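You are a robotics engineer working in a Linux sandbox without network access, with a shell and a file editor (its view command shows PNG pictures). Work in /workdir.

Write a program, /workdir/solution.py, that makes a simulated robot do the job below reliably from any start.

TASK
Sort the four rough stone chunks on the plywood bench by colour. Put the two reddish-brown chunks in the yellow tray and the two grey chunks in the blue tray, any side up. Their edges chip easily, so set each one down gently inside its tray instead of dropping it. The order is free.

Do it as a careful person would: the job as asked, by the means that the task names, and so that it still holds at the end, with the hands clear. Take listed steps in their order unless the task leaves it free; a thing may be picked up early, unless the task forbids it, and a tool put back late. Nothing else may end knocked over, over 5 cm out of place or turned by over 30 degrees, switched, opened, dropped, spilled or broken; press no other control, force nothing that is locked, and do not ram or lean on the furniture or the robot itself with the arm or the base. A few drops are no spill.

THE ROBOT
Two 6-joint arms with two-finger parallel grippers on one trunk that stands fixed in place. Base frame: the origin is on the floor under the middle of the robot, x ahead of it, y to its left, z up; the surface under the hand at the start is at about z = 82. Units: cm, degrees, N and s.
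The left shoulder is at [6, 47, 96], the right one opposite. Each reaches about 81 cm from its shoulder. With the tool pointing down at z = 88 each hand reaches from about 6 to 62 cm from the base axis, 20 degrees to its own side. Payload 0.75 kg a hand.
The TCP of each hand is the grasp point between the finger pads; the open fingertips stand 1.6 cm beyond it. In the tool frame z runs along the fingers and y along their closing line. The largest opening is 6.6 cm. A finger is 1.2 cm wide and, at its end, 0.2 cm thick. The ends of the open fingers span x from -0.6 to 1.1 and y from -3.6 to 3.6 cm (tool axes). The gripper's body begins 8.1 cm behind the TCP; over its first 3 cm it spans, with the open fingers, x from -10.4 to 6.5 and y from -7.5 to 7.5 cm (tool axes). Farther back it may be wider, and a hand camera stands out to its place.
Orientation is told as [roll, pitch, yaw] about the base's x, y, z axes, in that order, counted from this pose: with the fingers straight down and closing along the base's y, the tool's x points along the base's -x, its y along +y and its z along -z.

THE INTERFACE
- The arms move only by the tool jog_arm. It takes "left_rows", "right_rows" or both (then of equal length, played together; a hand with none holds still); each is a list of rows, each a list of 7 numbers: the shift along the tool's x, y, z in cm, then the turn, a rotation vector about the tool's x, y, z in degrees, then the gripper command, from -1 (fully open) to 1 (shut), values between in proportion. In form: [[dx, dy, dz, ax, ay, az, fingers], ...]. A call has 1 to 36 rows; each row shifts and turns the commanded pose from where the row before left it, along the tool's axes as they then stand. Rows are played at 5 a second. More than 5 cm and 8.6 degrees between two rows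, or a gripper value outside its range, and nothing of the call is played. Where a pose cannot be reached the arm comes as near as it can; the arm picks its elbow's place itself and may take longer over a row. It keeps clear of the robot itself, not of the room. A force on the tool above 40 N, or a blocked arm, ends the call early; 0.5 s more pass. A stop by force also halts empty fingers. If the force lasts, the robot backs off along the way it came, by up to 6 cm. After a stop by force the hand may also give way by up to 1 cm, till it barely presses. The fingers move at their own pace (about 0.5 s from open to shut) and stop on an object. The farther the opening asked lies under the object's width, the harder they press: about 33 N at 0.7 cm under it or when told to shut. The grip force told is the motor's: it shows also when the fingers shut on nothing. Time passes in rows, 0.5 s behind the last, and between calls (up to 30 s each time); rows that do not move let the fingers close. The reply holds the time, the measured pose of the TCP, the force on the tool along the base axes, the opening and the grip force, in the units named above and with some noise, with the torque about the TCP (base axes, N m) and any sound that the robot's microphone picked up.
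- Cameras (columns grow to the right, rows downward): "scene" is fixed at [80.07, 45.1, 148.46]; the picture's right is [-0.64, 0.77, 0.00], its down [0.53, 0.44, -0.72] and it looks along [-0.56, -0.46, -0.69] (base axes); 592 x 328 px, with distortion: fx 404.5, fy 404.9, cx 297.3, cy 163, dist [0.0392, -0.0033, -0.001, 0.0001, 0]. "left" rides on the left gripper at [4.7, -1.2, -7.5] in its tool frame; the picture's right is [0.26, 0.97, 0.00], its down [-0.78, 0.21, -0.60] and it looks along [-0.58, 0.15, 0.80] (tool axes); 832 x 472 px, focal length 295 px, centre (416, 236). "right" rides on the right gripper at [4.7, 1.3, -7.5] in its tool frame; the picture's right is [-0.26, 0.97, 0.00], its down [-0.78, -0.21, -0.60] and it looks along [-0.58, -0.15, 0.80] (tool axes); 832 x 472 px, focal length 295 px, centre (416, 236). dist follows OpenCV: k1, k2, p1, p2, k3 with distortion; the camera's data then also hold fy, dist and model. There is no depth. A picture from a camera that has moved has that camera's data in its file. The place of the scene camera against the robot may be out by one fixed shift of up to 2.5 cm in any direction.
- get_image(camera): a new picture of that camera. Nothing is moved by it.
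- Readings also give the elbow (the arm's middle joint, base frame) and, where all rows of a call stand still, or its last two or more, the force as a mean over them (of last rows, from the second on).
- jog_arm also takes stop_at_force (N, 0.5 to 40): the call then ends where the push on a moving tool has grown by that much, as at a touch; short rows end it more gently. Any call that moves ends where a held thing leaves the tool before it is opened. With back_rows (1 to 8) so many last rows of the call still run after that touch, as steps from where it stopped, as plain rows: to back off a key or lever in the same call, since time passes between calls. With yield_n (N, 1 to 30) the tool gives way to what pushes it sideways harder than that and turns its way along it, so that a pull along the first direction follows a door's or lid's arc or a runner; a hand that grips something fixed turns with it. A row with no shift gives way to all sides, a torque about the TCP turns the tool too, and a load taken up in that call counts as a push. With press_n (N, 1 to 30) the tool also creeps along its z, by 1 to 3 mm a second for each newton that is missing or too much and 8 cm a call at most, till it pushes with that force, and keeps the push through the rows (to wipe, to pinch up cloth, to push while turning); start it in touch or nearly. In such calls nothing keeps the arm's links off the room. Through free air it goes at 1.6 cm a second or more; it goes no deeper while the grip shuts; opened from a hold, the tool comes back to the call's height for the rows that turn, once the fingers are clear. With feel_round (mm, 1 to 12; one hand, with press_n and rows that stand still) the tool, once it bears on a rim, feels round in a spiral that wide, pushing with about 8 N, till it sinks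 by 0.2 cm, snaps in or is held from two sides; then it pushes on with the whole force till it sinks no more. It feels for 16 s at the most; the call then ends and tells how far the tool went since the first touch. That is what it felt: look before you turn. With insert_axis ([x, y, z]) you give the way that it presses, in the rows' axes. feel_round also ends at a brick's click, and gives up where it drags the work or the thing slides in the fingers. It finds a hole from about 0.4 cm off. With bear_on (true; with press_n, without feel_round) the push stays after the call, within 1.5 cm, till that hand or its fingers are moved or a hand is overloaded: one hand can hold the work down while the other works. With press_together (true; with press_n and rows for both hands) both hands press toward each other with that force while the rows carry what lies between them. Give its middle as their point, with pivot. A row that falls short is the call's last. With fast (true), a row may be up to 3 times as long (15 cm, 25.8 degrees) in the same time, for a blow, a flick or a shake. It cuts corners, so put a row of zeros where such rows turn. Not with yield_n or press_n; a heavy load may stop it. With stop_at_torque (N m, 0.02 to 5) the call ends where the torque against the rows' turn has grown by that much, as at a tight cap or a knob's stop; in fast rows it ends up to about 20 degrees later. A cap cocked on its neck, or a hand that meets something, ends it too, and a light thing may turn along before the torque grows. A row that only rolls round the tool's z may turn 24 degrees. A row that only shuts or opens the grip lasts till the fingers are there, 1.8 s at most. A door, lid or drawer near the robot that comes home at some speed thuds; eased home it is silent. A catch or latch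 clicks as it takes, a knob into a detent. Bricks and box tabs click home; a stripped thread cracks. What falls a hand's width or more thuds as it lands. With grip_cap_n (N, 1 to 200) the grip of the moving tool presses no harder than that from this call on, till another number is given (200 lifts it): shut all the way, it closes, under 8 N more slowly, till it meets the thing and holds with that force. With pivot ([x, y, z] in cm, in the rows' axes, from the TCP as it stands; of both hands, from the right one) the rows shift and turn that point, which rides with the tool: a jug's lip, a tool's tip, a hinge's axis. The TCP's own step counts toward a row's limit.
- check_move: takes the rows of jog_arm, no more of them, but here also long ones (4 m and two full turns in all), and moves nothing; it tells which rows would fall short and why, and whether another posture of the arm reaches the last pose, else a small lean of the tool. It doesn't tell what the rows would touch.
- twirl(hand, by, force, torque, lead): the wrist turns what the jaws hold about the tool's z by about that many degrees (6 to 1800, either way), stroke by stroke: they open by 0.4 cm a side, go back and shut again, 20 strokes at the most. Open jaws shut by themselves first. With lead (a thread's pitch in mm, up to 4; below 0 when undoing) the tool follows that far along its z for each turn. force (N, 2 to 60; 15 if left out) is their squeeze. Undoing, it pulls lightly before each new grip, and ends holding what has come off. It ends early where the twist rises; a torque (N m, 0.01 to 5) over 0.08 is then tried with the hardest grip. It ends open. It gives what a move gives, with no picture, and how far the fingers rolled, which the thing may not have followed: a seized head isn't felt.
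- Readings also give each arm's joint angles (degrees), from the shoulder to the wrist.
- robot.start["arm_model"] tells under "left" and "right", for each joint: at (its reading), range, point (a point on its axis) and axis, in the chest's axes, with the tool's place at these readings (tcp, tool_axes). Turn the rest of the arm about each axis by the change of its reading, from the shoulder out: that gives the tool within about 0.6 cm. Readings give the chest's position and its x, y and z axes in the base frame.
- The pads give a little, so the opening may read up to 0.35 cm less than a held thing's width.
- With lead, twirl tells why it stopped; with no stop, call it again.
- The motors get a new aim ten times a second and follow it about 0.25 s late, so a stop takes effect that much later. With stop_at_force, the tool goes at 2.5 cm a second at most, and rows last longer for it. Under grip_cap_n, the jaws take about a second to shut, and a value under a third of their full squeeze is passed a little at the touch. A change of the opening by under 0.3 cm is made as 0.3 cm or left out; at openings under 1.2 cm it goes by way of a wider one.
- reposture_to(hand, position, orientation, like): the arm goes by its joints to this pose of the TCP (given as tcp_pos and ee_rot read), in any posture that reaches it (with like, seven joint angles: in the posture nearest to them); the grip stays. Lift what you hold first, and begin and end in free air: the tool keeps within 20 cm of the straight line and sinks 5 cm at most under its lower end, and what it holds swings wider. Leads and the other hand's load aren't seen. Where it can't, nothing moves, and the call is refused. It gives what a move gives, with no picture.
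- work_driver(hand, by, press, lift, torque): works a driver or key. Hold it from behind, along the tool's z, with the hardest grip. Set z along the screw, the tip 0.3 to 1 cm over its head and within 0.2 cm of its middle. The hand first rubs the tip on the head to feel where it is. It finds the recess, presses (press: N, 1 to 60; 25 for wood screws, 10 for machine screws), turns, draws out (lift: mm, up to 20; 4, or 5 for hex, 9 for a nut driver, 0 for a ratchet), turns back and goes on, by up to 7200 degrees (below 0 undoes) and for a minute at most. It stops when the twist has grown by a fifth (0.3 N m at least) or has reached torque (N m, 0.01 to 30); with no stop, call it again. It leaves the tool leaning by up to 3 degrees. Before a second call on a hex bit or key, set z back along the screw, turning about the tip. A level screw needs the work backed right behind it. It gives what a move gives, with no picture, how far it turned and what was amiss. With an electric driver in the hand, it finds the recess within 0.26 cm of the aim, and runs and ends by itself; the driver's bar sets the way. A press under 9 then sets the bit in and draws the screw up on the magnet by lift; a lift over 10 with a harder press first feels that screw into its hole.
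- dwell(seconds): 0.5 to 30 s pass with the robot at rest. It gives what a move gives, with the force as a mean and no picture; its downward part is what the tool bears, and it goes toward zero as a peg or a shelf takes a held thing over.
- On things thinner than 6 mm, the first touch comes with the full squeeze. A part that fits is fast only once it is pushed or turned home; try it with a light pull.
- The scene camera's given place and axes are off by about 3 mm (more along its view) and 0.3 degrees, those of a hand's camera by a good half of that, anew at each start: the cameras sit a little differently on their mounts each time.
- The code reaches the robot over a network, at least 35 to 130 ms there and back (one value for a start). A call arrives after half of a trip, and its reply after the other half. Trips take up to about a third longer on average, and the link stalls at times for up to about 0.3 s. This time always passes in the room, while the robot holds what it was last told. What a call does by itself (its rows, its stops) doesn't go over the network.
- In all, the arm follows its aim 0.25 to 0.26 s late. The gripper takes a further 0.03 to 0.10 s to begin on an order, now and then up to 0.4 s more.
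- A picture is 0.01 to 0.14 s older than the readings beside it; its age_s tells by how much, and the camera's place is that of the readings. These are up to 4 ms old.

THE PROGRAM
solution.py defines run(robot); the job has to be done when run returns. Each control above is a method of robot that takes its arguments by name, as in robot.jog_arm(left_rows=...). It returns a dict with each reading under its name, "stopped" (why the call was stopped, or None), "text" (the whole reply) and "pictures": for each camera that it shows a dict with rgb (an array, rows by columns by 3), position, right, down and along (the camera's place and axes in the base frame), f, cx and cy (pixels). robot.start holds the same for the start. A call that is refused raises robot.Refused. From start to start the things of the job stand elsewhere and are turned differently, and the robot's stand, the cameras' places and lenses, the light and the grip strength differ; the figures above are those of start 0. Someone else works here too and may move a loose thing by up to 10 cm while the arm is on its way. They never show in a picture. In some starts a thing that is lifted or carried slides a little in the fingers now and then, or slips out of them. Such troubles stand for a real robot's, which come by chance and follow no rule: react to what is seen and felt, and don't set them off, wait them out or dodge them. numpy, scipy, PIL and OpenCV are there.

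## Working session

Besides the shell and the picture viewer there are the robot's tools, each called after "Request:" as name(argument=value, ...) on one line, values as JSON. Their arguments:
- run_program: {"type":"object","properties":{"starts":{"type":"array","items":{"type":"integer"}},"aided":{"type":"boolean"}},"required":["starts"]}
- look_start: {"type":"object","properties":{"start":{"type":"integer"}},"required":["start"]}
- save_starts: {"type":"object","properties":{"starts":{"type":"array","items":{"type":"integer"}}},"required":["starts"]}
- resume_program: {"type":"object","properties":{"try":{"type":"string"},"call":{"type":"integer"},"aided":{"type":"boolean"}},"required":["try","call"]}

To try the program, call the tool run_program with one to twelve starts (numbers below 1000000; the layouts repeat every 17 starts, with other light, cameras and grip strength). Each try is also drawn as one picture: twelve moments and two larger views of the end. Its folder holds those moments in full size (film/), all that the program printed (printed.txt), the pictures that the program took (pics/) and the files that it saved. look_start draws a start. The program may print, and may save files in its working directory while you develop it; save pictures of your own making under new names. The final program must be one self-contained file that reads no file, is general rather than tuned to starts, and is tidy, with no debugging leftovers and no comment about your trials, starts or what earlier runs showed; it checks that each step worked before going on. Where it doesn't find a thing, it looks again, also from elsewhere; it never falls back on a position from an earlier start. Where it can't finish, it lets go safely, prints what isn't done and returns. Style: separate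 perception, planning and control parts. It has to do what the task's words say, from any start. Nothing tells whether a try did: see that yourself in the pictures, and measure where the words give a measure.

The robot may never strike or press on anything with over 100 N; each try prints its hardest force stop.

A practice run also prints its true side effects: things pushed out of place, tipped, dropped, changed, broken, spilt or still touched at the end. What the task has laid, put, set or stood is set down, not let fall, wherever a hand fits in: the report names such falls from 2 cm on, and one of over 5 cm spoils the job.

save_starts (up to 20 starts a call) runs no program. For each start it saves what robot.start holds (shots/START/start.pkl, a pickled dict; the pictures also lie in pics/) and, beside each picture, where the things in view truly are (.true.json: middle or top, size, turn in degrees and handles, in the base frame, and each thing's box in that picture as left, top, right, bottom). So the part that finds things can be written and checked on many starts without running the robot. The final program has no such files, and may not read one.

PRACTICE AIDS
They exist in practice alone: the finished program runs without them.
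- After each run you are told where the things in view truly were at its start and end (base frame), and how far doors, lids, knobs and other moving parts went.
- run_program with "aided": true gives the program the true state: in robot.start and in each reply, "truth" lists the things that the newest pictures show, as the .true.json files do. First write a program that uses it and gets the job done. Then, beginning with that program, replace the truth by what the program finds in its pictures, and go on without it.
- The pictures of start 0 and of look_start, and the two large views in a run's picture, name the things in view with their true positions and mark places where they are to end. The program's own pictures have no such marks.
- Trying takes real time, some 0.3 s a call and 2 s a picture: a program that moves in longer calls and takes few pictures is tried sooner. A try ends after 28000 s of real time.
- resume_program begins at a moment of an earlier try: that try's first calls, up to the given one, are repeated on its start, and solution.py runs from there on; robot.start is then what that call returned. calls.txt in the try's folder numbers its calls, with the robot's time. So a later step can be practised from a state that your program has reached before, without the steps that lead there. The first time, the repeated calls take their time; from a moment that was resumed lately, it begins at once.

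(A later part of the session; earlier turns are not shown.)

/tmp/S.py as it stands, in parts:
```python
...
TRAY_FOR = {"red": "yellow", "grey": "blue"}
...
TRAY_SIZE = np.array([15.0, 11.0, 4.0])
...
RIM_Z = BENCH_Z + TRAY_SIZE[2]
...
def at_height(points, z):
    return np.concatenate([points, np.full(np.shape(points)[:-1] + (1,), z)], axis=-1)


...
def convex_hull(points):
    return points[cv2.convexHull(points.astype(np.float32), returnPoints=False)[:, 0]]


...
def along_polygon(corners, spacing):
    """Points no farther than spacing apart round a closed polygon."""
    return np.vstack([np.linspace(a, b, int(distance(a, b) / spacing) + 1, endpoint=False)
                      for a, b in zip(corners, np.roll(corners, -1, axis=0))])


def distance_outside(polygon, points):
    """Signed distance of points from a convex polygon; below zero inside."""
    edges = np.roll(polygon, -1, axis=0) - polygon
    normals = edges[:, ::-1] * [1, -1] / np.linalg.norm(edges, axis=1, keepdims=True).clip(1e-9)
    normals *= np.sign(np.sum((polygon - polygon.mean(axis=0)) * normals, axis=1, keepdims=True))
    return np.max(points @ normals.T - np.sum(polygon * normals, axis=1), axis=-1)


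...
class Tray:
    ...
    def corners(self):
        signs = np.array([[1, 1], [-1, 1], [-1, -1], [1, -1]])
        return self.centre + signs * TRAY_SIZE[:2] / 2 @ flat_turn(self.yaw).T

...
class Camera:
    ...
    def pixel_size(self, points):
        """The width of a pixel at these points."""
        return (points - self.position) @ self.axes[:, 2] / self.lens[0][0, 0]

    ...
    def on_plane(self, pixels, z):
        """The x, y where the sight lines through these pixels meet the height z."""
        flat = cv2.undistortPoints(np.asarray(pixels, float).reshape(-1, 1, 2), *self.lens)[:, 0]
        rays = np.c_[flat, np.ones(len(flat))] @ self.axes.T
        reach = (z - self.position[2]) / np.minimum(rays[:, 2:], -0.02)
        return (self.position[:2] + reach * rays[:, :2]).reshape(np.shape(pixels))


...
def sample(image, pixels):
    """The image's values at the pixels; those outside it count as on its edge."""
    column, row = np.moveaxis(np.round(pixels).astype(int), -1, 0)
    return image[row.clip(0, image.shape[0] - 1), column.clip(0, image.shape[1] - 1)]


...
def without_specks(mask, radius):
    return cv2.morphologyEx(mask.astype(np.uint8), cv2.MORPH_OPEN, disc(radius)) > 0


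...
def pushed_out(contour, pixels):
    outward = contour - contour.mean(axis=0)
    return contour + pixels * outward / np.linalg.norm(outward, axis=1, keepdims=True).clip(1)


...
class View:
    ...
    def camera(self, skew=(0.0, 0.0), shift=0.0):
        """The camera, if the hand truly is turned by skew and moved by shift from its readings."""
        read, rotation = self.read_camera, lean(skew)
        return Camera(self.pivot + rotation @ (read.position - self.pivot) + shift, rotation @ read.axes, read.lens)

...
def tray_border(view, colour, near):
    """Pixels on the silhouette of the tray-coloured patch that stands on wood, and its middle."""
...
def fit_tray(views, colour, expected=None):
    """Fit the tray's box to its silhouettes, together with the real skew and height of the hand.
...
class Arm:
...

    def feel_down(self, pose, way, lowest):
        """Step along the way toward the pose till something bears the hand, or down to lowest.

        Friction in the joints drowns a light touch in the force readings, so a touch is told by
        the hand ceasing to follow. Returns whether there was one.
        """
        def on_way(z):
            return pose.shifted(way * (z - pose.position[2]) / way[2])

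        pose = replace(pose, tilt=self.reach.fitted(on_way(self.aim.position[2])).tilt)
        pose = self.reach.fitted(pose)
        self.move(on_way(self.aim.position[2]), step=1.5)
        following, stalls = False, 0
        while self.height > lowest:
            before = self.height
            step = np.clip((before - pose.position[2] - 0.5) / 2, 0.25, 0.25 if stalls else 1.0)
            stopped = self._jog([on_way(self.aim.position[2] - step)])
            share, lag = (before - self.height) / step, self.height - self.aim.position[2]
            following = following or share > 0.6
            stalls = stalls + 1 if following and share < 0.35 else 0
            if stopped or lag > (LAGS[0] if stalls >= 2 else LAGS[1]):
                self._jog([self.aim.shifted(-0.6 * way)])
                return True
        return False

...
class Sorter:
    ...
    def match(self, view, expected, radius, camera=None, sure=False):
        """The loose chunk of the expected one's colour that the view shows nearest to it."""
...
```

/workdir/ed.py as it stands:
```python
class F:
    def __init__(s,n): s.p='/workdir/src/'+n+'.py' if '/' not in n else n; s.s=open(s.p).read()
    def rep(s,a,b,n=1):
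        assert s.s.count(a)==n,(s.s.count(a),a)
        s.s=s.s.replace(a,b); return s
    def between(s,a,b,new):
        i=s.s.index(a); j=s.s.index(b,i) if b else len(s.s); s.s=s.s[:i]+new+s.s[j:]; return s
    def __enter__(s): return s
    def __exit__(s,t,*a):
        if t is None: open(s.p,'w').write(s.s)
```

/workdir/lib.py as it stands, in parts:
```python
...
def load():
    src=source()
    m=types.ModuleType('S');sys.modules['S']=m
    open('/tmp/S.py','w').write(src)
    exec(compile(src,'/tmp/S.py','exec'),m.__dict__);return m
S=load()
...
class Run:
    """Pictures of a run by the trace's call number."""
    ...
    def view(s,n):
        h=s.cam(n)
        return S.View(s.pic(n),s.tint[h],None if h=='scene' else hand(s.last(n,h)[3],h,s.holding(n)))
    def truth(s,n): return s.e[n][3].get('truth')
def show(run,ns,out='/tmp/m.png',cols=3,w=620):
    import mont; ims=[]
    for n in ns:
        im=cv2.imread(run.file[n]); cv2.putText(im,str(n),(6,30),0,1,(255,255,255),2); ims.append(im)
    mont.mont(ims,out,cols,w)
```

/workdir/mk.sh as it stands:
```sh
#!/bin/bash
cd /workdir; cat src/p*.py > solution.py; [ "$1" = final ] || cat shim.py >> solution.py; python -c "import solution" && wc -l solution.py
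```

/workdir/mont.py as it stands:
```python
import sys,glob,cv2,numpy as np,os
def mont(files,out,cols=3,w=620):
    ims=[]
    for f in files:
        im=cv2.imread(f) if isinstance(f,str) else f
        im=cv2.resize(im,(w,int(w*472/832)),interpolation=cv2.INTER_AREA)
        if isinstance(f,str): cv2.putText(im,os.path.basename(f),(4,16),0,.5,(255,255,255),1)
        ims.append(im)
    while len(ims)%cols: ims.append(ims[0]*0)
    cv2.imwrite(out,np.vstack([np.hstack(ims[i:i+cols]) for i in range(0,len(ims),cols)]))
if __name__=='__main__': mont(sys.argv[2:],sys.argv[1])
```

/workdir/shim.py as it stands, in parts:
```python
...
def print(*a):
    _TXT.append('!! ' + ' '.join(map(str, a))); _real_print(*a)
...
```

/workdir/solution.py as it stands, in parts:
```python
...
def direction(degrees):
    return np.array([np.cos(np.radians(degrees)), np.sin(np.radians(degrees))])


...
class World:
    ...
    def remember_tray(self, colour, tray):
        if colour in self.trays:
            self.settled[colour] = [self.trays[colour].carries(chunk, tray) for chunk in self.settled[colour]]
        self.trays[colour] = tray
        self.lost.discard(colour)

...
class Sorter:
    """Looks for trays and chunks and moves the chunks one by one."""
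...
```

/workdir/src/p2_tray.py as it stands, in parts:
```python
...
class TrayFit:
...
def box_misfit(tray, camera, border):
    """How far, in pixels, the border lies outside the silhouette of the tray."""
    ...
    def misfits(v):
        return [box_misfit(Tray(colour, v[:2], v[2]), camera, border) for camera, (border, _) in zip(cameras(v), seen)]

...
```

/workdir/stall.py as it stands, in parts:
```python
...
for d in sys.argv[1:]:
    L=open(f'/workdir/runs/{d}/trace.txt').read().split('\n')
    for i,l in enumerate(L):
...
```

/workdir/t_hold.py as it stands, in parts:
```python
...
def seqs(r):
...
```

```bash
cd /workdir && cat > t_yel.py <<'E'
from lib import *
import sys,pickle
from multiprocessing import Pool
def one(d):
    r=Run(d); out=[]
    for n in sorted(r.file):
        if r.cam(n)=='scene': continue
        try: v=r.view(n)
        except Exception: continue
        for t in (r.truth(n) or []):
            if t['name']!='parts tray': continue
            c=np.array(t['centre'][:2]); col='yellow' if c[1]>5 else 'blue'
            if np.linalg.norm(c-v.read_camera.position[:2])>14: continue
            tr=S.Tray(col,c,t['yaw'])
            f=S.fit_tray([v],col,tr)
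            cam,tr,m=(f.camera,f.tray,0.5) if f else (v.read_camera,tr,1.3)
            yy,xx=np.mgrid[0:472:3,0:832:3]; px=np.stack([xx,yy],-1).reshape(-1,2)
            px=px[~S.sample(v.unsure,px)]
            P=cam.on_plane(px,S.RIM_Z)
            nadir,above=cam.position[:2],cam.position[2]-S.RIM_Z
            foot=nadir+(tr.corners()-nadir)*above/(above+4)
            o=S.distance_outside(S.convex_hull(np.vstack([tr.corners(),foot])),P)
            X=np.c_[S.sample(v.red,px),S.sample(v.blue,px),S.sample(v.light,px)]
            out.append((d,n,col,X[o<-m],X[(o>m)&(o<3)],bool(f)))
    return out
if __name__=='__main__':
    with Pool(2) as p: R=sum(p.map(one,sys.argv[1:]),[])
    pickle.dump(R,open('/tmp/Y.pkl','wb'))
E
time python t_yel.py $(cd runs; ls -d 009_* 010_* 011_* 013_*); python - <<'E'
import pickle,numpy as np
np.set_printoptions(precision=2,suppress=True,linewidth=200)
R=pickle.load(open('/tmp/Y.pkl','rb'))
print(len(R),[(r[0],r[1],r[2]) for r in R if not r[5]])
I=np.vstack([r[3] for r in R if r[2]=='yellow']);O=np.vstack([r[4] for r in R])
O=O[(O[:,0]>-.15)]
for lo in np.arange(-2.6,0.8,0.3):
    i=I[(I[:,2]>lo)&(I[:,2]<lo+.3)&(I[:,0]>-.2)];o=O[(O[:,2]>lo)&(O[:,2]<lo+.3)]
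    if len(i)>20 and len(o)>20: print(f'{lo:.1f}',len(i),np.percentile(i[:,1]+.5*i[:,0],[5,25,50,75,90]),len(o),np.percentile(o[:,1]+.5*o[:,0],[.1,.5,1,5,50]))
y=I[I[:,1]+.5*I[:,0]<-.3]; print(np.percentile(y[:,0],[.01,.1,1,50,99,99.9]))
E
```

```text
574 [('009_start1', 57, 'yellow'), ('009_start1', 59, 'yellow'), ('010_start0', 12, 'yellow'), ('010_start0', 14, 'yellow'), ('010_start0', 23, 'yellow'), ('010_start0', 56, 'yellow'), ('010_start0', 66, 'yellow'), ('010_start0', 97, 'blue'), ('010_start0', 99, 'blue'), ('010_start2', 123, 'yellow'), ('010_start5', 156, 'yellow'), ('010_start5', 158, 'yellow'), ('010_start5', 242, 'yellow'), ('010_start5', 244, 'yellow'), ('010_start5', 258, 'yellow'), ('010_start6', 33, 'yellow'), ('010_start6', 35, 'yellow'), ('010_start6', 45, 'yellow'), ('010_start6', 55, 'blue'), ('010_start6', 57, 'blue'), ('010_start6', 65, 'blue'), ('010_start6', 233, 'blue'), ('010_start6', 235, 'blue'), ('010_start6', 256, 'blue'), ('010_start6', 258, 'blue'), ('010_start6', 263, 'blue'), ('010_start6', 265, 'blue'), ('010_start6', 274, 'blue'), ('011_start12', 13, 'blue'), ('011_start12', 15, 'blue'), ('011_start12', 25, 'blue'), ('011_start12', 116, 'yellow'), ('011_start12', 148, 'blue'), ('011_start12', 187, 'blue'), ('011_start12', 189, 'blue'), ('011_start12', 199, 'blue'), ('011_start16', 99, 'yellow'), ('011_start3', 57, 'blue'), ('011_start3', 59, 'blue'), ('011_start3', 70, 'blue'), ('011_start6', 102, 'blue'), ('011_start6', 104, 'blue'), ('011_start6', 114, 'blue'), ('011_start6', 196, 'blue'), ('011_start6', 198, 'blue'), ('011_start6', 208, 'blue'), ('013_start21', 25, 'blue'), ('013_start21', 113, 'yellow'), ('013_start24', 11, 'blue'), ('013_start24', 99, 'yellow'), ('013_start24', 101, 'yellow'), ('013_start24', 111, 'yellow'), ('013_start24',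 156, 'yellow'), ('013_start25', 56, 'blue'), ('013_start28', 102, 'yellow'), ('013_start28', 104, 'yellow'), ('013_start28', 114, 'yellow'), ('013_start28', 208, 'yellow'), ('013_start28', 210, 'yellow'), ('013_start28', 220, 'yellow'), ('013_start28', 363, 'yellow'), ('013_start28', 375, 'yellow'), ('013_start31', 56, 'blue'), ('013_start31', 58, 'blue'), ('013_start31', 70, 'blue'), ('013_start32', 57, 'blue'), ('013_start32', 59, 'blue'), ('013_start32', 103, 'yellow'), ('013_start32', 105, 'yellow'), ('013_start32', 115, 'yellow')]
-2.6 1792 [-0.43 -0.3  -0.22 -0.12 -0.03] 4290 [-0.15 -0.08 -0.05  0.01  0.13]
-2.3 9945 [-0.73 -0.6  -0.49 -0.36 -0.26] 6586 [-0.21 -0.16 -0.12 -0.02  0.1 ]
-2.0 22551 [-1.03 -0.87 -0.75 -0.63 -0.47] 5732 [-0.36 -0.28 -0.24 -0.15  0.16]
-1.7 34495 [-1.3  -1.12 -0.99 -0.83 -0.4 ] 8749 [-0.45 -0.4  -0.35 -0.19  0.17]
-1.4 42335 [-1.62 -1.45 -1.27 -0.91 -0.25] 14244 [-0.39 -0.33 -0.3  -0.21  0.03]
-1.1 87745 [-1.9  -1.7  -1.52 -1.02 -0.03] 44889 [-0.29 -0.24 -0.21 -0.13 -0.04]
-0.8 152270 [-2.14 -1.84 -1.52 -0.83  0.05] 161253 [-0.17 -0.11 -0.1  -0.07 -0.01]
-0.5 225374 [-2.27 -1.76 -1.27 -0.78 -0.04] 403227 [-0.09 -0.07 -0.06 -0.04  0.01]
-0.2 212672 [-1.82 -1.13 -0.89 -0.58 -0.21] 733953 [-0.06 -0.04 -0.04 -0.03  0.01]
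0.1 89233 [-1.16 -0.93 -0.76 -0.55 -0.3 ] 330729 [-0.04 -0.03 -0.03 -0.01  0.05]
0.4 138 [-0.69 -0.56 -0.13 -0.    0.  ] 24147 [-0.03 -0.02 -0.01  0.    0.11]
[-1.11 -0.96 -0.06  0.04  0.33  0.4 ]
real	1m9.720s
user	2m9.433s
sys	0m1.133s
```

```bash
cd /workdir && cat > t_seq.py <<'E'
"""Replay the tray fits of every put_in_tray of the runs; report inlier shares and errors."""
from lib import *
import sys,pickle,re
from multiprocessing import Pool
_bm=S.box_misfit
def one(d):
    r=Run(d); out=[]; seqs=[]; cur=None
    for l in open(r.d+'/trace.txt'):
        if l.startswith('>> put_in_tray'): cur=[S.TRAY_FOR[re.search(r'<(\w+) ',l)[1]],[]]; seqs.append(cur)
        elif l.startswith('>> ') and 'feel_down' not in l: cur=None
        elif 'feel_down' in l and cur and l.startswith('>>'): cur[1].append('|')
        elif cur and re.match(r'\s+\d+ pic (left|right)',l): cur[1].append(int(l.split()[0]))
    for col,ns in seqs:
        pre=ns[:ns.index('|')] if '|' in ns else ns; post=ns[ns.index('|')+1:][:1] if '|' in ns else []
        if len(pre)<2: continue
        t=[t for t in r.truth(pre[0]) if t['name']=='parts tray' and (t['centre'][1]>5)==(col=='yellow')][0]
        exp=S.Tray(col,np.array(t['centre'][:2])+[.5,-.5],t['yaw']+2)
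        for grp in (pre[:1],pre[:2],pre[:3],post):
            if not grp or grp[0]=='|': continue
            last=[]
            def bm(tr,cam,b):
                o=_bm(tr,cam,b); last.append(o); return o
            S.box_misfit=bm
            f=S.fit_tray([r.view(n) for n in grp],col,exp)
            sh=min([np.mean(abs(o)<3) for o in last[-len(grp):]] or [-1])
            out.append((d,col,grp,grp is post,sh,f and np.linalg.norm(f.tray.centre-t['centre'][:2]),f and f.doubt))
    return out
if __name__=='__main__':
    with Pool(2) as p: R=sum(p.map(one,sys.argv[1:],1),[])
    for col in ('yellow','blue'):
        for k in (1,2,3,0):
            X=np.array([[x[4],x[5] or 9,x[6] or 9] for x in R if x[1]==col and (x[3] if k==0 else len(x[2])==k and not x[3])])
            print(col,k,len(X),'share',np.percentile(X[:,0],[0,5,25,50]),'err',np.percentile(X[:,1],[50,90,100]),'doubt',np.percentile(X[:,2],[50,100]))
    for x in R:
        if x[4]<.85: print(x[:3],np.array([x[4],x[5] or 9,x[6] or 9]))
E
time python t_seq.py $(cd runs; ls -d 010_* 011_* 013_*) 2>&1 | tail -50
python - <<'E'
from ed import F
with F('p1_perc') as f:
    f.rep('''            yellow = (self.blue + 0.5 * self.red < -0.25) & (self.light > -2.2) & ~self.hidden
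            return without_specks(yellow, self.grain)
''','''            limit = np.interp(self.light, [-2.0, -1.5, -0.5], [-0.48, -0.55, -0.19])    # shade deepens the wood's tint
            yellow = (self.blue + 0.5 * self.red < limit) & (self.red > -0.4) & (self.light > -2.2)
            return without_specks(yellow & ~self.hidden, self.grain)
''')
E
time python t_seq.py $(cd runs; ls -d 010_* 011_* 013_*) 2>&1 | tail -50
```

```text
yellow 0 34 share [0.74 0.87 0.91 0.95] err [0.36 2.11 4.97] doubt [0.19 0.33]
blue 1 34 share [0.81 0.85 0.97 1.  ] err [0.73 1.27 1.77] doubt [0.58 0.67]
blue 2 38 share [0.77 0.79 0.86 0.91] err [0.47 0.94 1.52] doubt [0.26 0.38]
blue 3 30 share [0.73 0.75 0.85 0.92] err [0.38 0.71 1.09] doubt [0.09 0.18]
blue 0 33 share [0.75 0.82 0.94 0.99] err [0.38 0.76 3.25] doubt [0.18 0.25]
('010_start0', 'blue', [112]) [0.81 1.48 0.57]
('010_start0', 'blue', [112, 114]) [0.79 0.64 0.22]
('010_start0', 'blue', [112, 114, 116]) [0.73 0.59 0.13]
('010_start0', 'blue', [214, 216, 218]) [0.83 0.28 0.12]
('010_start0', 'blue', [235]) [0.75 0.5  0.17]
('010_start2', 'yellow', [73]) [0.72 9.52 2.  ]
('010_start2', 'yellow', [73, 75]) [0.35 9.   9.  ]
('010_start2', 'yellow', [73, 75, 77]) [0. 9. 9.]
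('010_start2', 'yellow', [127]) [0.72 9.68 1.96]
('010_start2', 'yellow', [127, 129]) [0.35 9.   9.  ]
('010_start2', 'yellow', [127, 129, 131]) [0.04 9.   9.  ]
('010_start5', 'yellow', [258]) [-1  9  9]
('010_start5', 'yellow', [258, 260]) [-1  9  9]
('010_start5', 'yellow', [258, 260, 262]) [-1  9  9]
('010_start6', 'yellow', [122, 124, 126]) [0.85 0.13 0.1 ]
('011_start3', 'blue', [29, 31, 33]) [0.85 0.25 0.09]
('011_start6', 'yellow', [73, 75, 77]) [0.63 0.25 0.1 ]
('011_start6', 'blue', [118, 120]) [0.82 0.35 0.18]
('011_start6', 'blue', [118, 120, 122]) [0.82 0.22 0.1 ]
('011_start6', 'blue', [212]) [0.83 0.43 0.49]
('011_start6', 'blue', [212, 214]) [0.83 0.29 0.2 ]
('011_start6', 'blue', [212, 214]) [0.83 0.29 0.2 ]
('011_start9', 'yellow', [74, 76, 78]) [0.82 0.7  0.11]
('011_start9', 'yellow', [173, 175, 177]) [0.7  0.41 0.09]
('013_start21', 'blue', [72, 74, 76]) [0.84 0.64 0.11]
('013_start21', 'blue', [92]) [0.84 0.76 0.15]
('013_start25', 'blue', [74, 76]) [0.82 1.52 0.38]
('013_start25', 'blue', [74, 76, 78]) [0.75 0.43 0.12]
('013_start25', 'blue', [94]) [0.79 0.74 0.18]
('013_start25', 'yellow', [182]) [0.84 0.53 0.17]
('013_start28', 'yellow', [118, 120, 122]) [0.4 9.  9. ]
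('013_start28', 'yellow', [125, 127, 129]) [0.54 9.   9.  ]
('013_start28', 'yellow', [171, 173, 175]) [0.46 9.   9.  ]
('013_start28', 'yellow', [178, 180, 182]) [0.39 9.   9.  ]
('013_start28', 'yellow', [224, 226, 228]) [0.54 9.   9.  ]
('013_start28', 'yellow', [231, 233, 235]) [0.43 9.   9.  ]
('013_start28', 'yellow', [277, 279, 281]) [0.39 9.   9.  ]
('013_start28', 'yellow', [284, 286, 288]) [0.65 0.86 0.2 ]
('013_start28', 'yellow', [330, 332, 334]) [0.46 9.   9.  ]
('013_start28', 'yellow', [337, 339, 341]) [0.51 9.   9.  ]
('013_start28', 'yellow', [355]) [0.74 2.62 0.33]
('013_start30', 'blue', [76, 78]) [0.79 0.35 0.32]
('013_start30', 'blue', [76, 78, 80]) [0.75 0.27 0.08]
('013_start31', 'blue', [74, 76]) [0.77 0.92 0.2 ]
('013_start31', 'blue', [74, 76]) [0.77 0.92 0.2 ]
yellow 1 44 share [0.96 0.99 1.   1.  ] err [0.51 0.77 0.93] doubt [0.55 0.61]
yellow 2 53 share [0.91 0.97 0.99 0.99] err [0.32 0.47 0.87] doubt [0.21 0.42]
yellow 3 35 share [-1.    0.86  0.93  0.97] err [0.31 0.55 9.  ] doubt [0.1 9. ]
yellow 0 34 share [0.92 0.93 0.95 0.98] err [0.33 0.56 0.78] doubt [0.2  0.27]
blue 1 34 share [0.81 0.85 0.97 1.  ] err [0.73 1.27 1.77] doubt [0.58 0.67]
blue 2 38 share [0.77 0.79 0.86 0.91] err [0.47 0.94 1.52] doubt [0.26 0.38]
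blue 3 30 share [0.73 0.75 0.85 0.92] err [0.38 0.71 1.09] doubt [0.09 0.18]
blue 0 33 share [0.75 0.82 0.94 0.99] err [0.38 0.76 3.25] doubt [0.18 0.25]
('010_start0', 'blue', [112]) [0.81 1.48 0.57]
('010_start0', 'blue', [112, 114]) [0.79 0.64 0.22]
('010_start0', 'blue', [112, 114, 116]) [0.73 0.59 0.13]
('010_start0', 'blue', [214, 216, 218]) [0.83 0.28 0.12]
('010_start0', 'blue', [235]) [0.75 0.5  0.17]
('011_start3', 'blue', [29, 31, 33]) [0.85 0.25 0.09]
('011_start6', 'blue', [118, 120]) [0.82 0.35 0.18]
('011_start6', 'blue', [118, 120, 122]) [0.82 0.22 0.1 ]
('011_start6', 'blue', [212]) [0.83 0.43 0.49]
('011_start6', 'blue', [212, 214]) [0.83 0.29 0.2 ]
('011_start6', 'blue', [212, 214]) [0.83 0.29 0.2 ]
('011_start9', 'yellow', [74, 76, 78]) [0.83 0.57 0.1 ]
('011_start9', 'yellow', [173, 175, 177]) [-1  9  9]
('013_start21', 'blue', [72, 74, 76]) [0.84 0.64 0.11]
('013_start21', 'blue', [92]) [0.84 0.76 0.15]
('013_start25', 'blue', [74, 76]) [0.82 1.52 0.38]
('013_start25', 'blue', [74, 76, 78]) [0.75 0.43 0.12]
('013_start25', 'blue', [94]) [0.79 0.74 0.18]
('013_start30', 'blue', [76, 78]) [0.79 0.35 0.32]
('013_start30', 'blue', [76, 78, 80]) [0.75 0.27 0.08]
('013_start31', 'blue', [74, 76]) [0.77 0.92 0.2 ]
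('013_start31', 'blue', [74, 76]) [0.77 0.92 0.2 ]
real	1m19.520s
user	2m33.527s
sys	0m0.468s

real	1m18.935s
user	2m30.448s
sys	0m0.722s
```

```bash
cd /workdir && cat > vb.py <<'E'
from lib import *
import mont
def tile(r,n,col):
    v=r.view(n); im=cv2.imread(r.file[n]); im=np.clip(255*(im/255.)**.7,0,255).astype(np.uint8)
    t=[t for t in r.truth(n) if t['name']=='parts tray' and (t['centre'][1]>5)==(col=='yellow')][0]
    b=S.tray_border(v,col,np.array(t['centre'][:2]))
    cs,_=cv2.findContours(v.trays[col].astype(np.uint8),cv2.RETR_LIST,cv2.CHAIN_APPROX_NONE); cv2.drawContours(im,cs,-1,(255,255,255),1)
    if b:
        for p in b[0]: cv2.circle(im,tuple(int(x) for x in p),2,(0,0,255),-1)
    cv2.putText(im,f'{r.d[-8:]} {n}',(6,460),0,1,(255,255,255),2)
    return im
if __name__=='__main__':
    ims=[]
    for a in sys.argv[1:]:
        d,col,*ns=a.split(','); r=Run(d); ims+=[tile(r,int(n),col) for n in ns]
    mont.mont(ims,'/tmp/m.png',3,660)
E
python vb.py 011_start9,yellow,177,78 010_start0,blue,112,116,235 013_start25,blue,76,78,94 013_start31,blue,76
```

```text
(no output)
```

View /tmp/m.png

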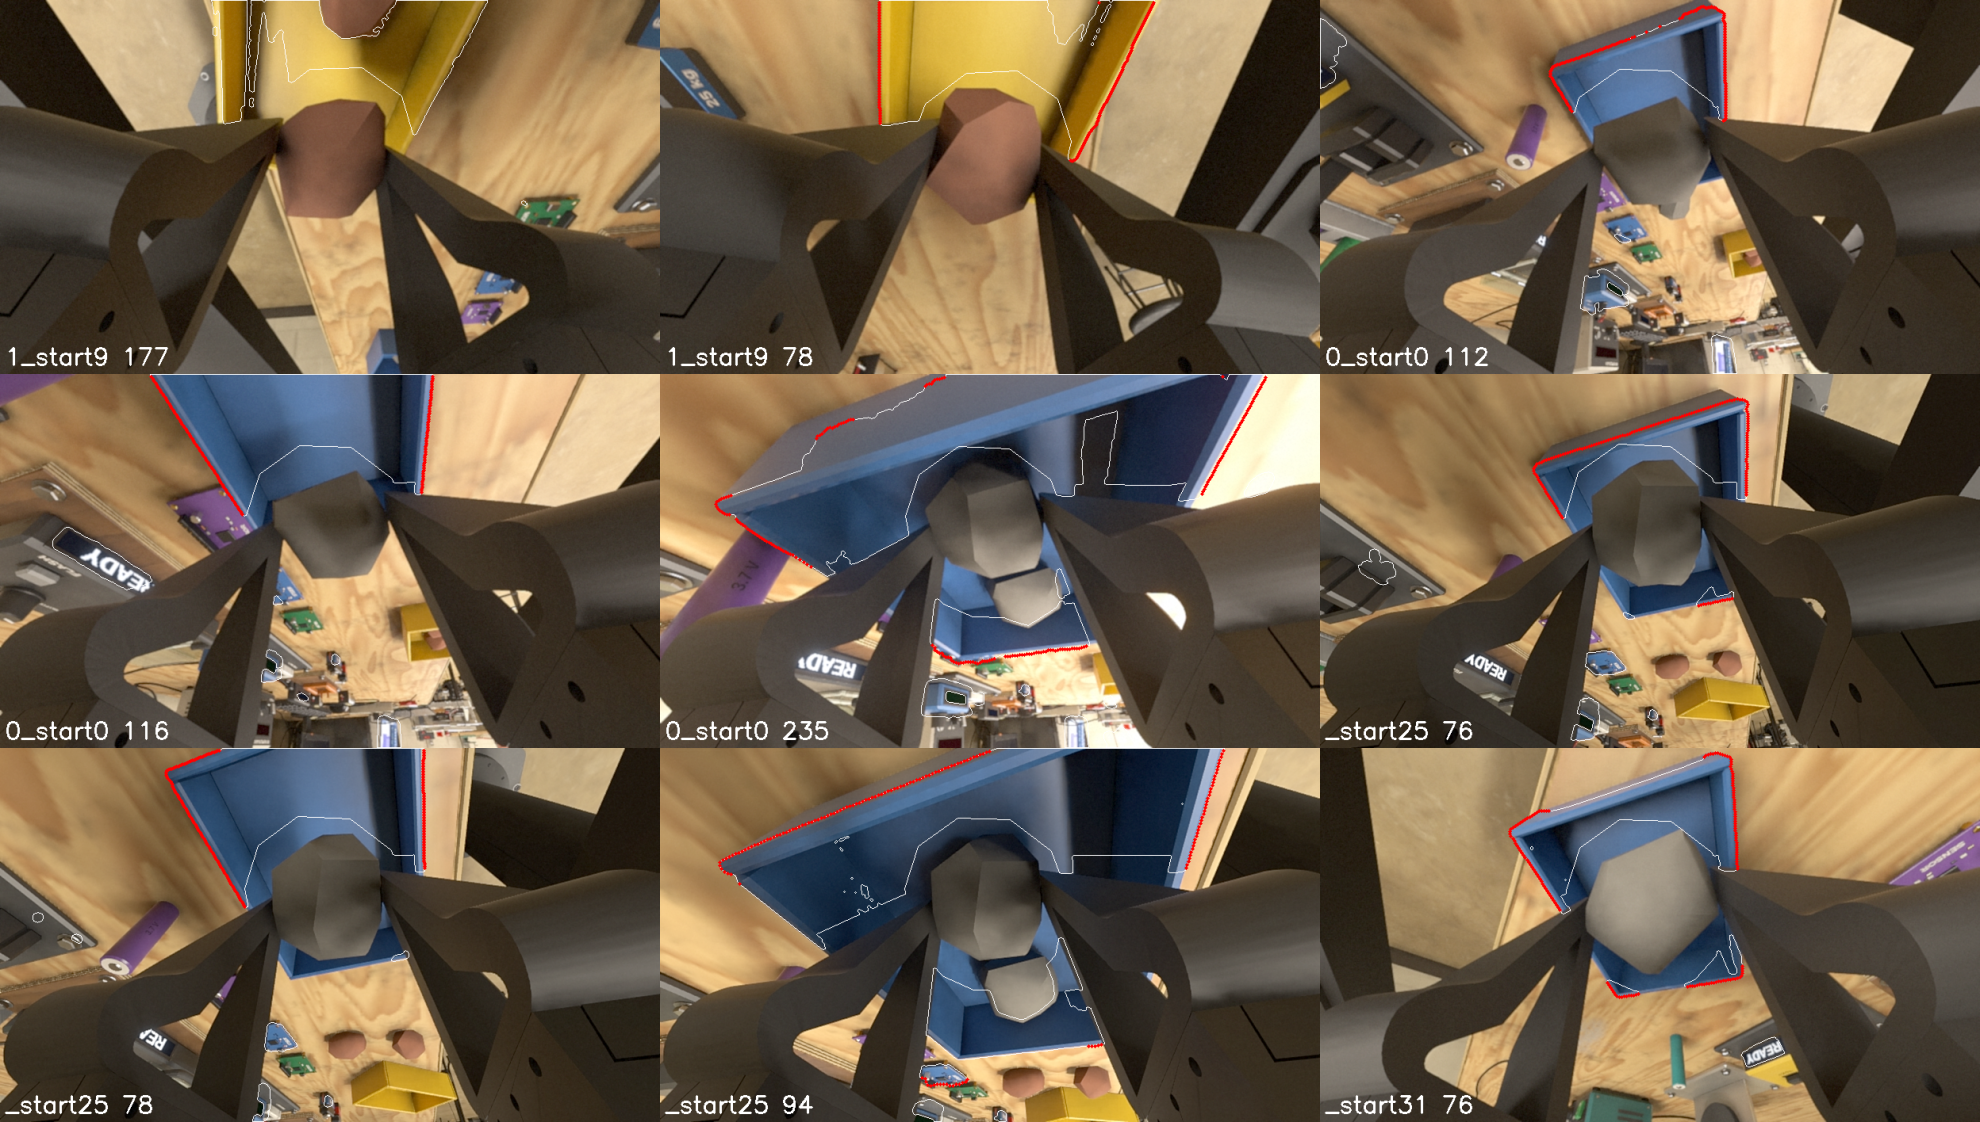

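```bash
cd /workdir && python - <<'E'
from ed import F
with F('p2_tray') as f:
    f.rep('''around = pushed_out(contour, 5 * view.grain)''','''around = pushed_out(along_polygon(convex_hull(contour), 2), 5 * view.grain)''')
    f.rep('''    """How far, in pixels, the border lies outside the silhouette of the tray."""''','''    """How far, in pixels, the border lies outside the tray's silhouette.

    Where an outer wall mirrors the bench, the tray's colour ends at the rim instead.
    """''')
    f.rep('''    outside = distance_outside(convex_hull(np.vstack([tray.corners(), foot])), points)
    return outside / camera.pixel_size(at_height(points, RIM_Z))
''','''    off_box = distance_outside(convex_hull(np.vstack([tray.corners(), foot])), points)
    off_rim = distance_outside(tray.corners(), points)
    return np.where(np.abs(off_box) < np.abs(off_rim), off_box, off_rim) / camera.pixel_size(at_height(points, RIM_Z))
''')
E
time python t_seq.py $(cd runs; ls -d 010_* 011_* 013_*) 2>&1 | tail -50;  python t_all.py 2>&1 | grep -v false | tail -20
```

```text
yellow 1 44 share [0.92 0.99 1.   1.  ] err [0.58 0.85 1.2 ] doubt [0.55 0.66]
yellow 2 53 share [0.91 0.95 0.99 0.99] err [0.32 0.5  0.87] doubt [0.21 0.42]
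yellow 3 35 share [0.83 0.88 0.93 0.97] err [0.32 0.5  0.72] doubt [0.1  0.38]
yellow 0 34 share [0.92 0.93 0.95 0.98] err [0.33 0.56 0.78] doubt [0.2  0.27]
blue 1 34 share [0.83 0.89 0.99 1.  ] err [0.8  1.3  1.82] doubt [0.59 0.7 ]
blue 2 38 share [0.84 0.85 0.96 0.99] err [0.46 0.85 1.26] doubt [0.23 0.32]
blue 3 30 share [0.8  0.83 0.92 0.99] err [0.33 0.61 1.1 ] doubt [0.09 0.16]
blue 0 33 share [0.76 0.85 0.95 0.99] err [0.38 0.76 3.25] doubt [0.18 0.25]
('010_start0', 'blue', [214, 216, 218]) [0.82 0.3  0.11]
('010_start0', 'blue', [235]) [0.76 0.5  0.17]
('010_start6', 'blue', [69, 71]) [0.84 0.59 0.16]
('011_start6', 'blue', [118, 120, 122]) [0.8  0.27 0.1 ]
('011_start6', 'blue', [212]) [0.83 0.43 0.49]
('011_start9', 'yellow', [74, 76, 78]) [0.83 0.56 0.09]
('013_start21', 'blue', [92]) [0.84 0.76 0.15]
('013_start30', 'blue', [76, 78]) [0.85 0.71 0.29]
39 right 1 [2.7  2.93 1.42]
43 left 0 [3.97 0.43 1.15]
44 hits 3
44 left 0 [6.31 1.93 1.24]
45 right 1 [ 4.13 89.81  1.13]
48 left 0 [ 3.73 85.28  1.58]
48 right 1 [2.86 0.02 0.57]
53 right 1 [5.04 1.76 1.09]
61 left 0 [4.12 3.81 1.02]
65 left 0 [5.37 2.95 0.77]
65 right 1 [3.33 0.79 0.64]
70 right 1 [3.32 0.87 0.8 ]
('scene', 0) [1.67 3.27 3.7  0.4  1.27 2.22 0.65 0.83 0.97] 227.9403150555847
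('scene', 1) [1.8  3.19 3.56 0.38 0.86 2.08 0.66 0.96 1.01] 228.9468269368652
('hits', 'scene') [4. 4. 4.] 307
('left', 0) [ 0.89  5.4   6.5   2.15  4.38 85.28  0.91  1.44  1.83] 436.85273808044946
('hits', 'left') [2.  3.2 4. ] 179
('right', 1) [ 1.07  3.71  5.04  1.4   4.59 89.81  0.97  1.4   1.55] 404.7670967358778
('hits', 'right') [2. 4. 4.] 179
76.72893142700195
real	2m6.466s
user	4m3.653s
sys	0m0.685s
```

```bash
cd /workdir && python - <<'E'
from ed import F
with F('p2_tray') as f:
    f.between('''    off_box = distance_outside(''','''def fit_tray''','''    size = camera.pixel_size(at_height(points, RIM_Z))
    off_box = distance_outside(convex_hull(np.vstack([tray.corners(), foot])), points) / size
    off_rim = np.hypot(distance_outside(tray.corners(), points) / size, 2.0)
    return np.maximum(off_box, -off_rim)


''')
    f.rep('''the tray's colour ends at the rim instead.''','''the colour ends at the rim instead; that fits nearly as well.''')
E
time python t_seq.py $(cd runs; ls -d 010_* 011_* 013_*) 2>&1 | tail -50;  python t_all.py 2>&1 | grep -v false | tail -20
```

```text
yellow 1 44 share [0.96 0.99 1.   1.  ] err [0.51 0.77 0.92] doubt [0.55 0.61]
yellow 2 53 share [0.91 0.97 0.99 0.99] err [0.32 0.47 0.87] doubt [0.21 0.42]
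yellow 3 35 share [0.83 0.88 0.93 0.97] err [0.31 0.48 0.72] doubt [0.1  0.36]
yellow 0 34 share [0.92 0.93 0.95 0.98] err [0.33 0.56 0.78] doubt [0.2  0.27]
blue 1 34 share [0.83 0.89 0.97 1.  ] err [0.79 1.34 1.78] doubt [0.58 0.67]
blue 2 38 share [0.76 0.79 0.86 0.91] err [0.47 0.94 1.52] doubt [0.26 0.38]
blue 3 30 share [0.75 0.81 0.86 0.93] err [0.3  0.67 1.09] doubt [0.09 0.18]
blue 0 33 share [0.75 0.84 0.95 0.99] err [0.38 0.81 3.25] doubt [0.2  0.25]
('010_start0', 'blue', [214, 216, 218]) [0.83 0.28 0.12]
('010_start0', 'blue', [235]) [0.75 0.5  0.17]
('011_start3', 'blue', [29, 31, 33]) [0.85 0.25 0.09]
('011_start6', 'blue', [118, 120]) [0.82 0.71 0.17]
('011_start6', 'blue', [118, 120, 122]) [0.8  0.25 0.1 ]
('011_start6', 'blue', [212]) [0.83 0.43 0.49]
('011_start6', 'blue', [212, 214]) [0.83 0.28 0.2 ]
('011_start6', 'blue', [212, 214]) [0.83 0.28 0.2 ]
('011_start9', 'yellow', [74, 76, 78]) [0.83 0.57 0.1 ]
('013_start21', 'blue', [72, 74, 76]) [0.84 0.64 0.11]
('013_start21', 'blue', [92]) [0.84 0.76 0.15]
('013_start25', 'blue', [74, 76]) [0.82 1.52 0.38]
('013_start25', 'blue', [94]) [0.84 1.54 0.2 ]
('013_start30', 'blue', [76, 78]) [0.79 0.35 0.32]
('013_start30', 'blue', [76, 78, 80]) [0.75 0.27 0.08]
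('013_start31', 'blue', [74, 76]) [0.76 0.93 0.2 ]
('013_start31', 'blue', [74, 76]) [0.76 0.93 0.2 ]
27 left 0 [6.32 1.85 1.41]
44 hits 3
44 left 0 [6.14 2.7  1.35]
('scene', 0) [1.69 3.31 3.81 0.43 1.4  2.21 0.66 0.83 0.97] 233.84035851458287
('scene', 1) [1.8  3.19 3.66 0.39 0.89 1.66 0.66 0.96 1.01] 233.81802562734288
('hits', 'scene') [4. 4. 4.] 307
('left', 0) [0.86 1.77 6.32 1.93 4.23 4.82 0.99 1.48 1.84] 313.4618009111457
('hits', 'left') [2.  3.2 4. ] 179
('right', 1) [0.88 1.49 1.9  1.49 3.63 4.5  0.99 1.4  1.55] 281.4558861307238
('hits', 'right') [2. 4. 4.] 179
70.28486514091492
real	1m46.303s
user	3m22.700s
sys	0m0.763s
```

```bash
cd /workdir && python - <<'E'
from ed import F
with F('p2_tray') as f:
    f.between('''def box_misfit''','''def fit_tray''','''def box_misfit(tray, camera, border):
    """How far, in pixels, the border lies outside the silhouette of the tray."""
    nadir, above = camera.position[:2], camera.position[2] - RIM_Z
    foot = nadir + (tray.corners() - nadir) * above / (above + TRAY_SIZE[2])
    points = camera.on_plane(border, RIM_Z)
    outside = distance_outside(convex_hull(np.vstack([tray.corners(), foot])), points)
    return outside / camera.pixel_size(at_height(points, RIM_Z))


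''')
    f.rep('for off in misfits(best.x)) < 0.6:','for off in misfits(best.x)) < 0.55:')
E
sed -n 1,50p src/p2_tray.py; python t_all.py 2>&1 | grep -v false | tail -12; python t_seq.py $(cd runs; ls -d 010_* 011_* 013_*) 2>&1 | head -8
```

```text
@dataclass
class TrayFit:
    tray: Tray
    skew: np.ndarray         # how the hand truly is turned from its readings
    camera: Camera           # of the last view, corrected for that
    doubt: float             # how loosely the pictures fix the tray's place


def tray_border(view, colour, near):
    """Pixels on the silhouette of the tray-coloured patch that stands on wood, and its middle."""
    patches = []
    for contour in outer_contours(view.trays[colour]):
        outline = convex_hull(view.read_camera.on_plane(contour, RIM_Z - 1))
        if polygon_area(outline) > 3:
            middle = polygon_centre(outline)
            if in_work_area(middle) and (near is None or distance(middle, near) < 19):
                around = pushed_out(along_polygon(convex_hull(contour), 2), 5 * view.grain)
                on_wood = np.sum(sample(view.woody, around)) / max(np.sum(~sample(view.unsure, around)), 1)
                patches.append((min(polygon_area(outline), 150) * min(on_wood, 0.7), middle, contour))
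    if not patches:
        return None
    weight, middle, _ = max(patches, key=lambda patch: patch[0])
    border = np.vstack([contour for _, other, contour in patches if distance(other, middle) < 14])
    border = border[distance_outside(convex_hull(border).astype(float), border) > -2.0 * view.grain]
    border = border[~sample(view.unsure, border) & (sample(view.light, pushed_out(border, 3 * view.grain)) > -2.0)]
    return (border[::len(border) // 200 + 1], middle) if weight > 12 and len(border) > 30 else None


def box_misfit(tray, camera, border):
    """How far, in pixels, the border lies outside the silhouette of the tray."""
    nadir, above = camera.position[:2], camera.position[2] - RIM_Z
    foot = nadir + (tray.corners() - nadir) * above / (above + TRAY_SIZE[2])
    points = camera.on_plane(border, RIM_Z)
    outside = distance_outside(convex_hull(np.vstack([tray.corners(), foot])), points)
    return outside / camera.pixel_size(at_height(points, RIM_Z))


def fit_tray(views, colour, expected=None):
    """Fit the tray's box to its silhouettes, together with the real skew and height of the hand.

    None if the tray is not seen, or if the views do not all show a box of its size in one place.
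    """
    seen = [tray_border(view, colour, expected and expected.centre) for view in views]
    if not all(seen):
        return None
    skew_doubt = 3.5 if views[0].hidden.any() else 0.4

    def cameras(v):
        """The hand's error is nearly the same in all views; the last view is the reference."""
        shifts = np.r_[v[7:], 0, 0].reshape(-1, 2)
27 left 0 [2.22 3.51 1.49]
44 hits 3
44 left 0 [2.07 2.77 1.46]
('scene', 0) [1.75 3.31 3.81 0.43 1.4  2.21 0.66 0.83 0.97] 234.1713055129338
('scene', 1) [1.8  3.19 3.66 0.39 0.89 1.65 0.66 0.96 1.01] 233.6272138414646
('hits', 'scene') [4. 4. 4.] 307
('left', 0) [0.86 1.75 2.22 2.1  4.22 4.82 0.99 1.5  1.84] 307.88790557319976
('hits', 'left') [2.  3.2 4. ] 179
('right', 1) [0.78 1.47 1.9  1.4  3.63 4.5  0.99 1.4  1.55] 279.3839732904273
('hits', 'right') [2. 4. 4.] 179
53.52132320404053
yellow 1 44 share [0.96 0.99 1.   1.  ] err [0.51 0.77 0.93] doubt [0.55 0.61]
yellow 2 53 share [0.91 0.97 0.99 0.99] err [0.32 0.47 0.87] doubt [0.21 0.42]
yellow 3 35 share [0.83 0.88 0.93 0.97] err [0.31 0.48 0.72] doubt [0.1  0.36]
yellow 0 34 share [0.92 0.93 0.95 0.98] err [0.33 0.56 0.78] doubt [0.2  0.27]
blue 1 34 share [0.81 0.85 0.97 1.  ] err [0.73 1.27 1.77] doubt [0.58 0.67]
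blue 2 38 share [0.77 0.79 0.86 0.91] err [0.47 0.94 1.52] doubt [0.26 0.38]
blue 3 30 share [0.73 0.75 0.85 0.92] err [0.38 0.71 1.09] doubt [0.09 0.18]
blue 0 33 share [0.75 0.82 0.95 0.99] err [0.38 0.76 3.25] doubt [0.18 0.25]
```

```bash
cd /workdir && cat > inject.py <<'E'

# ---- fault injection (development only): wrong tray beliefs, forgotten set-downs
_put0, _cnt = Sorter.put_in_tray, [0]
def _put1(self, arm, chunk, grasp, h):
    _cnt[0] += 1
    rng = np.random.default_rng(int(abs(chunk.centre[0]) * 1e4))
    if _cnt[0] in (1, 2, 5):
        t = self.world.trays[chunk.colour]; d = rng.uniform(7, 10) * direction(rng.uniform(0, 360))
        print('INJECT tray belief off by', d)
        self.world.remember_tray(chunk.colour, replace(t, centre=t.centre + d, yaw=t.yaw + rng.uniform(-25, 25)))
    _put0(self, arm, chunk, grasp, h)
    if _cnt[0] in (2, 4):
        print('INJECT set-down forgotten'); self.world.settled[chunk.colour].pop(0)
Sorter.put_in_tray = _put1
E
./mk.sh && cat inject.py >> solution.py
```

```text
1251 solution.py
```

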